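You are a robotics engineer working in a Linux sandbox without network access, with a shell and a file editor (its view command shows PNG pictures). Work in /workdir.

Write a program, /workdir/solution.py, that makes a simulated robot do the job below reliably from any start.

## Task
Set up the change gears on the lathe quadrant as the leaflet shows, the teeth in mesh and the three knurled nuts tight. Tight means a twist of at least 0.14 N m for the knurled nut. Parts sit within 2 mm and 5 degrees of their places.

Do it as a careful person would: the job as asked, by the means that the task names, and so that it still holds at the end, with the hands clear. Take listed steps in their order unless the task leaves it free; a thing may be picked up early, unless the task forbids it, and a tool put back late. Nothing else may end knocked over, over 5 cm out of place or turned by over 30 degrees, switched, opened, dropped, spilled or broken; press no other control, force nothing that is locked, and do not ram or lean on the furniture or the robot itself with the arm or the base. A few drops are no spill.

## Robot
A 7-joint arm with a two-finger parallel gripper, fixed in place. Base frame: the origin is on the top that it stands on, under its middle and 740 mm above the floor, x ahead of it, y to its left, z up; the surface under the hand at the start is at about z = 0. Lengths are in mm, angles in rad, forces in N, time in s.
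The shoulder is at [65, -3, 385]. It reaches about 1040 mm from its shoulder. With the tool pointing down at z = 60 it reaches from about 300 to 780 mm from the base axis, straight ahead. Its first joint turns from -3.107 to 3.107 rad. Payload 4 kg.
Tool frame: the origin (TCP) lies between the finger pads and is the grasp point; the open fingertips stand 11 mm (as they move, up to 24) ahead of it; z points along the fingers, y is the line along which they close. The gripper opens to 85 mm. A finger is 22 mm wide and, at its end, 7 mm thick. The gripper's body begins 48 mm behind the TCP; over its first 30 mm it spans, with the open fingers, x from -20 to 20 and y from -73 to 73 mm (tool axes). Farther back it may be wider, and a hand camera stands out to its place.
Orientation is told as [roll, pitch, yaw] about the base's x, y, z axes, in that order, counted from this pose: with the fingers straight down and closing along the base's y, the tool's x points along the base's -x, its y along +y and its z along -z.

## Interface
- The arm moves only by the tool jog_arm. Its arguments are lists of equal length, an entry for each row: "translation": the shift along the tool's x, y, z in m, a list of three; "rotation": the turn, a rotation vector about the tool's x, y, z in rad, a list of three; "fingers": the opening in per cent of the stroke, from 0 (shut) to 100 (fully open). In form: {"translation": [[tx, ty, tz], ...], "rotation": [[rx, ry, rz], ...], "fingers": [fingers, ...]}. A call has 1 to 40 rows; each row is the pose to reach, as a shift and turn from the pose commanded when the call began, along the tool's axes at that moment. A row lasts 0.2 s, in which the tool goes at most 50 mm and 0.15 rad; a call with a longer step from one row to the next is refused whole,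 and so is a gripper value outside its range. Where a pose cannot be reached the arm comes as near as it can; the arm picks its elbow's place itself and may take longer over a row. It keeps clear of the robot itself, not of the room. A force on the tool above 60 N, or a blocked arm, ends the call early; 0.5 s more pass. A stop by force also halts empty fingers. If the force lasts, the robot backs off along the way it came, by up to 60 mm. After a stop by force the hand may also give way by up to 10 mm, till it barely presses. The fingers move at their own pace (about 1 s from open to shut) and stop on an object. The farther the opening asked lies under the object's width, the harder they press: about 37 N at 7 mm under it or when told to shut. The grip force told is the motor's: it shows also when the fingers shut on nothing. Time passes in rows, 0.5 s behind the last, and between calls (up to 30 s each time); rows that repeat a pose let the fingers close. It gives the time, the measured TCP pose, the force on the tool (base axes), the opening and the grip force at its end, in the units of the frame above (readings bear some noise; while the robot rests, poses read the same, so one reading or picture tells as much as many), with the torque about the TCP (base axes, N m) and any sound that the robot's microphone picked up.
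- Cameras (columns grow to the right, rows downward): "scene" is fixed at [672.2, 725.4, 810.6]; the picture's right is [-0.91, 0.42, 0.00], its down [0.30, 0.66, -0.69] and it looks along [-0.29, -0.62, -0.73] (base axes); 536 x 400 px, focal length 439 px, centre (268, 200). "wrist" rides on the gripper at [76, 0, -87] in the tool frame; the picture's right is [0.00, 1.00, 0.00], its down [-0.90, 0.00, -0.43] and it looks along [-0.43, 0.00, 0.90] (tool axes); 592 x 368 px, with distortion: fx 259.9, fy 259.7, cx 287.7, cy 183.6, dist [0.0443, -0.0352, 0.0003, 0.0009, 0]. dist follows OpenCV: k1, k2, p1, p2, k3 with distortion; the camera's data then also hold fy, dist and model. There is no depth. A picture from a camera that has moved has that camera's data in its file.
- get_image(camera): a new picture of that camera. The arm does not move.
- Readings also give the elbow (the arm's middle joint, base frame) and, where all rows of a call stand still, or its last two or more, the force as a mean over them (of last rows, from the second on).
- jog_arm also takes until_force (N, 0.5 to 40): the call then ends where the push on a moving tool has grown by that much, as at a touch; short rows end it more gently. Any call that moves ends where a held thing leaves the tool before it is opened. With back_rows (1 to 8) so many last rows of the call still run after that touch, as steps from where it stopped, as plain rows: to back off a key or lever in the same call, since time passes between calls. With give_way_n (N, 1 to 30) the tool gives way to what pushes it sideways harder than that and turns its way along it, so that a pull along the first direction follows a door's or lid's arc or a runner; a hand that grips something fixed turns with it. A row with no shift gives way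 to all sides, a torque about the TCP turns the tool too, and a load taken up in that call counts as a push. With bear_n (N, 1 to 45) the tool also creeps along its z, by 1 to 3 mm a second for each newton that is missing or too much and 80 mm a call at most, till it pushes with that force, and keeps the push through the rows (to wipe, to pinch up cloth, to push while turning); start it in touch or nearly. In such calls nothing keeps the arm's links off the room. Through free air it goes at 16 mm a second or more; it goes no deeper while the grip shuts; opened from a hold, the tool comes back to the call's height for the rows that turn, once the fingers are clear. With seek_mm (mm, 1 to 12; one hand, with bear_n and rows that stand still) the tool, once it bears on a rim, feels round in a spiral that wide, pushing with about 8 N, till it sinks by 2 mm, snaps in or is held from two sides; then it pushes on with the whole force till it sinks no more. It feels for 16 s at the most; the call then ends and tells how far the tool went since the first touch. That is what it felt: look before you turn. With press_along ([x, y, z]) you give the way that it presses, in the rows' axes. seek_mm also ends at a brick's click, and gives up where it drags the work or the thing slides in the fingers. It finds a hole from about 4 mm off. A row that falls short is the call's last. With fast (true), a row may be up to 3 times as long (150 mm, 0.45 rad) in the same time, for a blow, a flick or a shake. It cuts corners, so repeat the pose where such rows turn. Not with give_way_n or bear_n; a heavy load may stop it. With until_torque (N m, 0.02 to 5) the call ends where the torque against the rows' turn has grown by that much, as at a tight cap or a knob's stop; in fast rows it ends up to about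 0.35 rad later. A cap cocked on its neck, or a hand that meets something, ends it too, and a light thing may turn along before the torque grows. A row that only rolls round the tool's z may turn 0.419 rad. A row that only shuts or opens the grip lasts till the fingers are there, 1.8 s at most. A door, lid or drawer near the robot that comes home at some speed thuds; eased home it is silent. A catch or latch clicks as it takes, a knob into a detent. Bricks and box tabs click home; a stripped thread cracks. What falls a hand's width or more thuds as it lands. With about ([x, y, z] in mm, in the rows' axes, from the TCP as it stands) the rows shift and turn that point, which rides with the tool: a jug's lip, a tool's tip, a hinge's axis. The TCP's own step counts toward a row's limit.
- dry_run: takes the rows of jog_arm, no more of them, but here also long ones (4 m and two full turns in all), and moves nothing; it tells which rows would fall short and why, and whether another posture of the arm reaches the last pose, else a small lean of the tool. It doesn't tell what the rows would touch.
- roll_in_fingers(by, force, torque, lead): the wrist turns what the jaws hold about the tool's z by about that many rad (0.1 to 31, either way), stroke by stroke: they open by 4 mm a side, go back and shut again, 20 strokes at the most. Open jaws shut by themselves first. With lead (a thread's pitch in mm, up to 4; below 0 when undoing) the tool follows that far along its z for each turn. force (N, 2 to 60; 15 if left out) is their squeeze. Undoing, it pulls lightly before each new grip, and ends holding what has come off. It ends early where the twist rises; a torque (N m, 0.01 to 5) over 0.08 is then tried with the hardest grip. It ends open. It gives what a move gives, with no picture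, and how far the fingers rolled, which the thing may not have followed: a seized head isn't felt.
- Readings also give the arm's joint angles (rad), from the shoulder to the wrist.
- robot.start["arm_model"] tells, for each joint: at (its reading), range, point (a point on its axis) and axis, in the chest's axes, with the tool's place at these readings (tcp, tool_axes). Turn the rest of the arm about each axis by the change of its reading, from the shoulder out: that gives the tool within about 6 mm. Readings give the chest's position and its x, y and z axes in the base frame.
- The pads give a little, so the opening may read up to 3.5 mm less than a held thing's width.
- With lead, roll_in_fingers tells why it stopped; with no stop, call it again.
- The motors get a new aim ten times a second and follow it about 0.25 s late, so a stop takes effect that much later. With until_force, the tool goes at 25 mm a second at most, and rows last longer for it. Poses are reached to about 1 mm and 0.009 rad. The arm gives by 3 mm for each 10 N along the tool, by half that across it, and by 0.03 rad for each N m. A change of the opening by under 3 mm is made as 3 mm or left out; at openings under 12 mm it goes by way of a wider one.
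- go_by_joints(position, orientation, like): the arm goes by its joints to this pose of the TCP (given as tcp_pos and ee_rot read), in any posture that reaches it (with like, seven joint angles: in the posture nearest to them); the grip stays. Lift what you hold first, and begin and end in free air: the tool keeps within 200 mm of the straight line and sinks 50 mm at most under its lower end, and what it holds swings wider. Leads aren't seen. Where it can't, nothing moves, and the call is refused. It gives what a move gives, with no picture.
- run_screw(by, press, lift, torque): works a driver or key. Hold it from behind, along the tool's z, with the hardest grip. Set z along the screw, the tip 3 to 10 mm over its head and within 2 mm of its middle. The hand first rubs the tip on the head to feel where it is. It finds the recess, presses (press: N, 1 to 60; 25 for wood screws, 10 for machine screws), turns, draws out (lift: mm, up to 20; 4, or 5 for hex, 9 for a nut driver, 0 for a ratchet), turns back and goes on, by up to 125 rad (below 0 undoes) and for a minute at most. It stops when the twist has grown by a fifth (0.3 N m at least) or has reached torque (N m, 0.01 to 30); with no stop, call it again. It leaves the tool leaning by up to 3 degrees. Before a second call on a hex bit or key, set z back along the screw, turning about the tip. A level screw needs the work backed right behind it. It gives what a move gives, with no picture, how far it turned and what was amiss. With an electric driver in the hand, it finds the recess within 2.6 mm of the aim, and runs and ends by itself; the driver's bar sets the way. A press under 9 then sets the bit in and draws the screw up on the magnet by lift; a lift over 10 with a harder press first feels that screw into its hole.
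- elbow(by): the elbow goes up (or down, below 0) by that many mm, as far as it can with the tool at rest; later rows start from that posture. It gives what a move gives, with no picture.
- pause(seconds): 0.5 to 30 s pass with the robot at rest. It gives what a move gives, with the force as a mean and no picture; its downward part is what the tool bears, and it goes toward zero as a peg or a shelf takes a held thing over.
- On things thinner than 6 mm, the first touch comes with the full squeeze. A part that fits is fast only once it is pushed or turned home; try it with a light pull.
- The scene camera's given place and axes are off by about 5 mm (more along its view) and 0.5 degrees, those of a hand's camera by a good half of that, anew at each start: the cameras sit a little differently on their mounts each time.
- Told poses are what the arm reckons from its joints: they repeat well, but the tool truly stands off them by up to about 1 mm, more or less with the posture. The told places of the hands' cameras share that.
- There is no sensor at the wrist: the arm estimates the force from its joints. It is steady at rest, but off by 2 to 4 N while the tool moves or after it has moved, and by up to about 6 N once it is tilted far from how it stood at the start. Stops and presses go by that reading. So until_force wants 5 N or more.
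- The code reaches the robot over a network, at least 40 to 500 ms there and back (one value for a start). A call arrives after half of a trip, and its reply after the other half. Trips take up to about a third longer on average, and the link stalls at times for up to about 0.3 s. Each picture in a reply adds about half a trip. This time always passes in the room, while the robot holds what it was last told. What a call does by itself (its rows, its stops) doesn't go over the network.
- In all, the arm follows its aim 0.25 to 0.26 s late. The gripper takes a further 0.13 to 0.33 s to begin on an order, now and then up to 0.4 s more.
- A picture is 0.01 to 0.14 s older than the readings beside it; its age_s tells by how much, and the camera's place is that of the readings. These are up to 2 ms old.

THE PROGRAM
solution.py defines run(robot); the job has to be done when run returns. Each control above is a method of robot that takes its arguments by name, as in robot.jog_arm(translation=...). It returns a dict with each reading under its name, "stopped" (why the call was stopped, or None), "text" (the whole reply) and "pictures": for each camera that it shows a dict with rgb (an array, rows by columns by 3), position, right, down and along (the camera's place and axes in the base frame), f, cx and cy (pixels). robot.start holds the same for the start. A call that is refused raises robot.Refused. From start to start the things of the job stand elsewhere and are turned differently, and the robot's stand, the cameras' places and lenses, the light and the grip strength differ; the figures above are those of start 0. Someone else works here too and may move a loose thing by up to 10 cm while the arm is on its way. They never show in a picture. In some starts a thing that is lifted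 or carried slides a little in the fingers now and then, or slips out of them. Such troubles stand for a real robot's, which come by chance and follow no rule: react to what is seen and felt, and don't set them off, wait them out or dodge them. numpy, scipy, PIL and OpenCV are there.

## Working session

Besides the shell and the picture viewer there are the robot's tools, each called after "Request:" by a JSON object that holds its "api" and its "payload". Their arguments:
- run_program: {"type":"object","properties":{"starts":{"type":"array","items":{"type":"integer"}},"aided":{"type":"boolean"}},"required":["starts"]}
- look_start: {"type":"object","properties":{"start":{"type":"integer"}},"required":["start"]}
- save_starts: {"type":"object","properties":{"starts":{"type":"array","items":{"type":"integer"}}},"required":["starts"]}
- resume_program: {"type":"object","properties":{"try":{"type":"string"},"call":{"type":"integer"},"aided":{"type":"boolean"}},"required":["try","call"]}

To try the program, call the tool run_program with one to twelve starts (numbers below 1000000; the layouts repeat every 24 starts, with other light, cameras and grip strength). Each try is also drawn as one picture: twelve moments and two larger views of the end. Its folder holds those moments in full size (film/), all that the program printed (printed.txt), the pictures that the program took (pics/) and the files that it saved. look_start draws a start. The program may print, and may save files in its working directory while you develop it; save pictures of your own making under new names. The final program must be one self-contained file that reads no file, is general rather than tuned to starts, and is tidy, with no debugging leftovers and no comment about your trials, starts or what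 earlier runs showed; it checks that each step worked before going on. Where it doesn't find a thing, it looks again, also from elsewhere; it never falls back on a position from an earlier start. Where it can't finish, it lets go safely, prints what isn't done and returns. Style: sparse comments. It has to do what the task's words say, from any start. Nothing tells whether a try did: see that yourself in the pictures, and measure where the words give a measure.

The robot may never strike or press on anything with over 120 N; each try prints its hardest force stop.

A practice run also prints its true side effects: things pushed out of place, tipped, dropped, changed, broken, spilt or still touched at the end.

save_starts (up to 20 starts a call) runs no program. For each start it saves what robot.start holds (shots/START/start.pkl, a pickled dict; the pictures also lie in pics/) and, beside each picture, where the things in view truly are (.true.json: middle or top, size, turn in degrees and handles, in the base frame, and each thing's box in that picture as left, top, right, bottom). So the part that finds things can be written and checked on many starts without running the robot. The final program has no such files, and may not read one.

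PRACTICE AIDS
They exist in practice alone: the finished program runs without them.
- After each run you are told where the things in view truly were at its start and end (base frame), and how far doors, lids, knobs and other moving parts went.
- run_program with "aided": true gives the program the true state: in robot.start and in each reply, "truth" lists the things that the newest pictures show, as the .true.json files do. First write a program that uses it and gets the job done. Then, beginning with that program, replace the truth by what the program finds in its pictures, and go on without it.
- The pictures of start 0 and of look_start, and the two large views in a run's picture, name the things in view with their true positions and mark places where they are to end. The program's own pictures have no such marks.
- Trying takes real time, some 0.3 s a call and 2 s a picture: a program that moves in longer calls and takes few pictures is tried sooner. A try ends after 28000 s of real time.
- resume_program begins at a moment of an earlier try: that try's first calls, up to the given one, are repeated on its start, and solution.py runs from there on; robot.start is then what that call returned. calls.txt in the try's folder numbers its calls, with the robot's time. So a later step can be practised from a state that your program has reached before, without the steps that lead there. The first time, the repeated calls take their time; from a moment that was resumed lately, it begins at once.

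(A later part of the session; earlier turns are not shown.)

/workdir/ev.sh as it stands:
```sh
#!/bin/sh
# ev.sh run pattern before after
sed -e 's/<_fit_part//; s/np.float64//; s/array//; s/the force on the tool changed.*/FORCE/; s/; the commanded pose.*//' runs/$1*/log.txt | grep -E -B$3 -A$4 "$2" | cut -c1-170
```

```bash
cd /workdir && ./ev.sh 013 "STEP|DROP|locate|spot_stray|height_above|trying again|^   on " 0 0 | grep -v '^--'
```

```text
STEP ('keyed bush', 'left', 26.0) 42
   DROP at [-55.99  16.58  82.63]
the keyed bush isn't in the fingers (test); trying again
   height_above_seat [-3.    0.32] 0.0s
   spot_stray [ 97.5 -60.   74. ] 0.1s
   locate keyed bush q[ 97.75 -60.26  75.28] tilt 69 fit 0.00 true d[  98.4  -144.34   61.28] tilt 0 0.3s
   height_above_seat [0.   0.64] 0.0s
   on left keyed bush dz 0.0 yaw err 2.4 key-part 0.0
STEP ('keyed bush', 'middle', 26.0) 130
   DROP at [82.41 25.31 85.21]
the keyed bush isn't in the fingers (test); trying again
   height_above_seat [-3.    0.33] 0.0s
   spot_stray [102.5 -20.   34. ] 0.1s
   locate keyed bush q[121.73 -21.7   20.41] tilt 2 fit 0.92 true d[-3.64  4.24  8.41] tilt 102 0.3s
   on left keyed bush dz 0.0 yaw err 2.4 key-part 0.0
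the keyed bush can't be reached; trying again
   height_above_seat [-3.    0.33] 0.0s
   spot_stray [102.5 -20.   34. ] 0.1s
   locate keyed bush q[121.5  -19.77  20.47] tilt 9 fit 0.91 true d[-3.88  6.17  8.47] tilt 102 0.3s
   on left keyed bush dz 0.0 yaw err 2.4 key-part 0.0
the keyed bush can't be reached; trying again
   height_above_seat [-2.    0.33] 0.0s
   spot_stray [102.5 -20.   34. ] 0.1s
   locate keyed bush q[120.33 -21.09  23.12] tilt 3 fit 0.91 true d[-5.04  4.84 11.12] tilt 102 0.3s
   on left keyed bush dz 0.0 yaw err 2.4 key-part 0.0
the keyed bush can't be reached; trying again
   height_above_seat [-3.    0.33] 0.0s
   spot_stray [102.5 -20.   34. ] 0.1s
   locate keyed bush q[120.71 -21.24  20.48] tilt 6 fit 0.93 true d[-4.66  4.7   8.48] tilt 102 0.3s
   on left keyed bush dz 0.0 yaw err 2.4 key-part 0.0
the keyed bush can't be reached; trying again
   height_above_seat [-3.    0.33] 0.0s
   spot_stray [102.5 -20.   34. ] 0.1s
   locate keyed bush q[126.09 -25.32  13.42] tilt 101 fit 0.96 true d[0.71 0.62 1.42] tilt 102 0.3s
   on left keyed bush dz 0.0 yaw err 2.4 key-part 0.0
the keyed bush isn't in the fingers; trying again
   height_above_seat [-3.    0.33] 0.0s
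   spot_stray [ 97.5 -60.   74. ] 0.1s
   locate keyed bush q[ 98.89 -61.52  76.84] tilt 49 fit 0.00 true d[-34.46 -31.6   64.84] tilt 102 0.3s
   on left keyed bush dz 0.0 yaw err 2.5 key-part 0.0
   locate keyed bush q[134.22 -29.53  11.69] tilt 102 fit 0.83 true d[ 0.85  0.42 -0.31] tilt 102 0.3s
   height_above_seat [0.   0.64] 0.0s
   on left keyed bush dz 0.0 yaw err 2.3 key-part 0.0
   on middle keyed bush dz 0.0 yaw err -0.3 key-part 0.0
STEP ('keyed bush', 'right', 26.0) 420
   locate keyed bush q[-54.65  83.57  11.75] tilt 102 fit 0.86 true d[ 0.91  0.39 -0.25] tilt 102 0.3s
the keyed bush isn't in the fingers; trying again
   height_above_seat [-2.    0.29] 0.0s
   spot_stray [ 97.5 -60.   74. ] 0.1s
   locate keyed bush q[ 97.75 -60.26  75.28] tilt 69 fit 0.00 true d[ 98.4  -70.34  35.28] tilt 0 0.4s
   on left keyed bush dz 0.0 yaw err 2.4 key-part 0.0
   on middle keyed bush dz 0.0 yaw err 0.3 key-part 0.0
   DROP at [ 57.37 -47.63  93.87]
the keyed bush isn't in the fingers (test); trying again
   height_above_seat [-1.   0.3] 0.0s
   spot_stray [ 97.5 -60.   74. ] 0.1s
   locate keyed bush q[ 97.75 -60.26  75.28] tilt 69 fit 0.00 true d[ 22.4  102.66  63.28] tilt 102 0.3s
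   on left keyed bush dz 0.0 yaw err 2.5 key-part 0.0
   on middle keyed bush dz 0.0 yaw err -0.1 key-part 0.0
   locate keyed bush q[  76.56 -163.55   11.68] tilt 102 fit 0.85 true d[ 1.28 -0.65 -0.32] tilt 102 0.3s
   height_above_seat [0.   0.61] 0.0s
   on left keyed bush dz 0.0 yaw err 2.6 key-part 0.0
   on middle keyed bush dz 0.0 yaw err -0.4 key-part 0.0
   on right keyed bush dz 0.0 yaw err 0.6 key-part 0.0
STEP ('black iron gear', 'middle', 30.0) 576
   DROP at [18.22  8.28 82.38]
the black iron gear isn't in the fingers (test); trying again
   height_above_seat [26.    0.09] 0.1s
   spot_stray [112.5 -55.   74. ] 0.1s
   locate black iron gear q[112.2  -57.44  72.08] tilt 71 fit 0.00 true d[ 140.85 -265.51   66.08] tilt 180 0.2s
   on left keyed bush dz 0.0 yaw err 2.6 key-part 0.0
   on middle keyed bush dz 0.0 yaw err 0.3 key-part 0.0
   on right keyed bush dz 0.0 yaw err -0.8 key-part 0.0
   height_above_seat [-1.    0.48] 0.1s
   on left keyed bush dz 0.0 yaw err 2.4 key-part 0.0
   on right keyed bush dz 0.0 yaw err -1.5 key-part 0.0
   on middle black iron gear dz 0.0 yaw err 0.7 key-part -1.6
STEP ('bright steel gear', 'left', 30.0) 665
   DROP at [12.08 46.84 83.65]
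the bright steel gear isn't in the fingers (test); trying again
   height_above_seat [17.    0.12] 0.1s
   spot_stray [12.5 72.5 42. ] 0.1s
   locate bright steel gear q[14.04 97.92 10.56] tilt 11 fit 0.88 true d[ 0.59 -0.22  4.56] tilt 180 0.2s
   on left keyed bush dz 0.0 yaw err 2.4 key-part 0.0
   on right keyed bush dz 0.0 yaw err -1.5 key-part 0.0
   on middle black iron gear dz 0.0 yaw err -1.3 key-part -1.6
the bright steel gear can't be reached; trying again
   height_above_seat [16.    0.12] 0.0s
   spot_stray [12.5 72.5 42. ] 0.1s
   locate bright steel gear q[13.18 96.08 14.  ] tilt 19 fit 0.84 true d[-0.27 -2.06  8.  ] tilt 180 0.2s
   on left keyed bush dz 0.0 yaw err 2.4 key-part 0.0
   on right keyed bush dz 0.0 yaw err -1.5 key-part 0.0
   on middle black iron gear dz 0.0 yaw err -1.3 key-part -1.6
the bright steel gear can't be reached; trying again
   height_above_seat [16.    0.12] 0.0s
   spot_stray [12.5 72.5 38. ] 0.1s
   locate bright steel gear q[13.14 96.65 12.24] tilt 15 fit 0.87 true d[-0.31 -1.49  6.24] tilt 180 0.2s
   on left keyed bush dz 0.0 yaw err 2.4 key-part 0.0
   on right keyed bush dz 0.0 yaw err -1.5 key-part 0.0
   on middle black iron gear dz 0.0 yaw err -1.3 key-part -1.6
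the bright steel gear can't be reached; trying again
   height_above_seat [16.    0.12] 0.0s
   spot_stray [12.5 72.5 38. ] 0.1s
   locate bright steel gear q[14.6  96.31 13.48] tilt 18 fit 0.87 true d[ 1.15 -1.83  7.48] tilt 180 0.2s
   on left keyed bush dz 0.0 yaw err 2.4 key-part 0.0
   on right keyed bush dz 0.0 yaw err -1.5 key-part 0.0
   on middle black iron gear dz 0.0 yaw err -1.3 key-part -1.6
the fingers didn't get the bright steel gear; trying again
   height_above_seat [23.    0.12] 0.0s
   spot_stray [107.5 -47.5  74. ] 0.1s
   locate bright steel gear q[107.2  -49.94  72.08] tilt 71 fit 0.00 true d[ 107.84 -149.01   66.08] tilt 180 0.2s
   on left keyed bush dz 0.0 yaw err 3.4 key-part 0.0
   on right keyed bush dz 0.0 yaw err -2.0 key-part 0.0
   on middle black iron gear dz 0.0 yaw err 0.0 key-part -3.2
   height_above_seat [-1.    0.63] 0.1s
   on right keyed bush dz 0.0 yaw err -2.0 key-part 0.0
   on middle black iron gear dz 0.0 yaw err -0.2 key-part -3.2
   on left bright steel gear dz 0.0 yaw err -0.4 key-part 0.5
STEP ('red spacing collar', 'right', 30.0) 848
   DROP at [ 38.04 -10.48  88.75]
the red spacing collar isn't in the fingers (test); trying again
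   height_above_seat [1.   0.25] 0.0s
   spot_stray [100. -60.  74.] 0.1s
   locate red spacing collar q[100.21 -61.07  74.72] tilt 62 fit 0.00 true d[132.86  82.85  68.72] tilt 180 0.2s
   on right keyed bush dz 0.0 yaw err -1.4 key-part 0.0
   on middle black iron gear dz 0.0 yaw err -0.4 key-part -2.8
   on left bright steel gear dz 0.0 yaw err -0.6 key-part 0.9
   height_above_seat [0.   0.52] 0.0s
   on middle black iron gear dz 0.0 yaw err -0.2 key-part -3.2
   on left bright steel gear dz 0.0 yaw err -0.6 key-part 1.4
   on right red spacing collar dz 0.0 yaw err 4.3 key-part 0.0
STEP ('yellow brass gear', 'middle', 42.0) 936
   DROP at [ 61.47 -35.85  86.14]
the yellow brass gear isn't in the fingers (test); trying again
   height_above_seat [1.   0.11] 0.0s
   spot_stray [107.5 -52.5  74. ] 0.1s
   locate yellow brass gear q[107.2  -54.94  72.08] tilt 71 fit 0.00 true d[ 95.84 119.99  66.08] tilt 0 0.2s
   on middle black iron gear dz 0.0 yaw err 0.1 key-part -3.6
   on left bright steel gear dz 0.0 yaw err -0.1 key-part 0.5
   on right red spacing collar dz 0.0 yaw err 4.5 key-part 0.0
   height_above_seat [-2.    0.48] 0.0s
   on left bright steel gear dz 0.0 yaw err -0.1 key-part 0.0
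   on right red spacing collar dz 0.0 yaw err 5.0 key-part 0.0
   on middle yellow brass gear dz 0.0 yaw err 0.0 key-part -0.5
STEP ('brown fiber gear', 'right', 42.0) 1008
   DROP at [12.19 36.72 93.65]
the brown fiber gear isn't in the fingers (test); trying again
   height_above_seat [-2.    0.08] 0.0s
   spot_stray [77.5 75.  38. ] 0.1s
   locate brown fiber gear q[78.64 88.74 27.81] tilt 90 fit 0.68 0.2s
the fingers didn't get the brown fiber gear; trying again
   height_above_seat [0.   0.08] 0.0s
   spot_stray [105.  75.  10.] 0.1s
   locate brown fiber gear q[107.16  77.76   7.14] tilt 2 fit 0.94 true d[ 0.72 -0.31  1.14] tilt 180 0.2s
   on left bright steel gear dz 0.0 yaw err -0.3 key-part 0.5
   on right red spacing collar dz 0.0 yaw err 4.5 key-part 0.0
   on middle yellow brass gear dz 0.0 yaw err -0.5 key-part 0.0
   height_above_seat [-2.    0.55] 0.0s
   on left bright steel gear dz 0.0 yaw err -0.5 key-part 0.9
   on middle yellow brass gear dz 0.0 yaw err -0.5 key-part 0.0
   on right brown fiber gear dz 0.0 yaw err -0.3 key-part 0.0
STEP ('red spacing collar', 'left', 42.0) 1141
   DROP at [ 75.31 -25.8   83.49]
the red spacing collar isn't in the fingers (test); trying again
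   height_above_seat [-1.    0.29] 0.0s
   spot_stray [100. -60.  74.] 0.1s
   locate red spacing collar q[100.21 -61.07  74.72] tilt 62 fit 0.00 true d[-41.14  -7.15  68.72] tilt 0 0.2s
   on left bright steel gear dz 0.0 yaw err -0.0 key-part -0.5
   on middle yellow brass gear dz 0.0 yaw err -0.5 key-part 0.0
   on right brown fiber gear dz 0.0 yaw err 0.2 key-part -0.4
   height_above_seat [-1.    0.57] 0.0s
   on middle yellow brass gear dz 0.0 yaw err -0.5 key-part 0.0
   on right brown fiber gear dz 0.0 yaw err 0.2 key-part -0.4
   on left red spacing collar dz 0.0 yaw err 0.5 key-part 0.0
STEP ('knurled nut', 'left', 55.0) 1220
   DROP at [70.52  6.43 94.05]
the knurled nut isn't in the fingers (test); trying again
   height_above_seat [9.   0.18] 0.0s
   spot_stray [ 97.5 -57.5  74. ] 0.1s
   locate knurled nut q[ 97.75 -57.76  75.28] tilt 69 fit 0.00 true d[-69.6  -80.84  67.28] tilt 0 0.2s
   on middle yellow brass gear dz 0.0 yaw err -0.5 key-part 0.0
   on right brown fiber gear dz 0.0 yaw err -0.3 key-part 0.0
   on left red spacing collar dz 0.0 yaw err 0.5 key-part 0.0
the fingers didn't get the knurled nut; trying again
   height_above_seat [4.   0.19] 0.0s
   spot_stray [ 97.5 -57.5  74. ] 0.1s
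   locate knurled nut q[ 97.75 -57.76  75.28] tilt 69 fit 0.00 true d[-69.6  -80.84  67.28] tilt 0 0.2s
   on middle yellow brass gear dz 0.0 yaw err -0.5 key-part 0.0
   on right brown fiber gear dz 0.0 yaw err -0.3 key-part 0.0
   on left red spacing collar dz 0.0 yaw err 0.5 key-part 0.0
the fingers didn't get the knurled nut; trying again
   height_above_seat [7.   0.19] 0.0s
   spot_stray [ 97.5 -57.5  74. ] 0.1s
   locate knurled nut q[ 97.75 -57.76  75.28] tilt 69 fit 0.00 true d[-69.6  -80.84  67.28] tilt 0 0.2s
   on middle yellow brass gear dz 0.0 yaw err -0.5 key-part 0.0
   on right brown fiber gear dz 0.0 yaw err -0.3 key-part 0.0
   on left red spacing collar dz 0.0 yaw err 0.5 key-part 0.0
   height_above_seat [7.   0.62] 0.0s
   on middle yellow brass gear dz 0.0 yaw err -0.5 key-part 0.0
   on right brown fiber gear dz 0.0 yaw err -0.3 key-part 0.0
   on left knurled nut dz 7.0 yaw err -13.0 key-part 0.5
STEP ('knurled nut', 'middle', 55.0) 1333
   DROP at [43.47 30.79 87.84]
the knurled nut isn't in the fingers (test); trying again
   height_above_seat [0.   0.19] 0.0s
   spot_stray [ 97.5 -57.5  74. ] 0.1s
   locate knurled nut q[ 98.32 -55.42  73.74] tilt 57 fit 0.00 true d[149.97 -54.49   3.74] tilt 0 0.2s
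   on middle yellow brass gear dz 0.0 yaw err -0.5 key-part 0.0
   on right brown fiber gear dz 0.0 yaw err 0.6 key-part -0.8
   locate knurled nut q[  3.98 119.1   12.53] tilt 82 fit 0.84 true d[ 0.51 -0.04  1.53] tilt 90 0.2s
```

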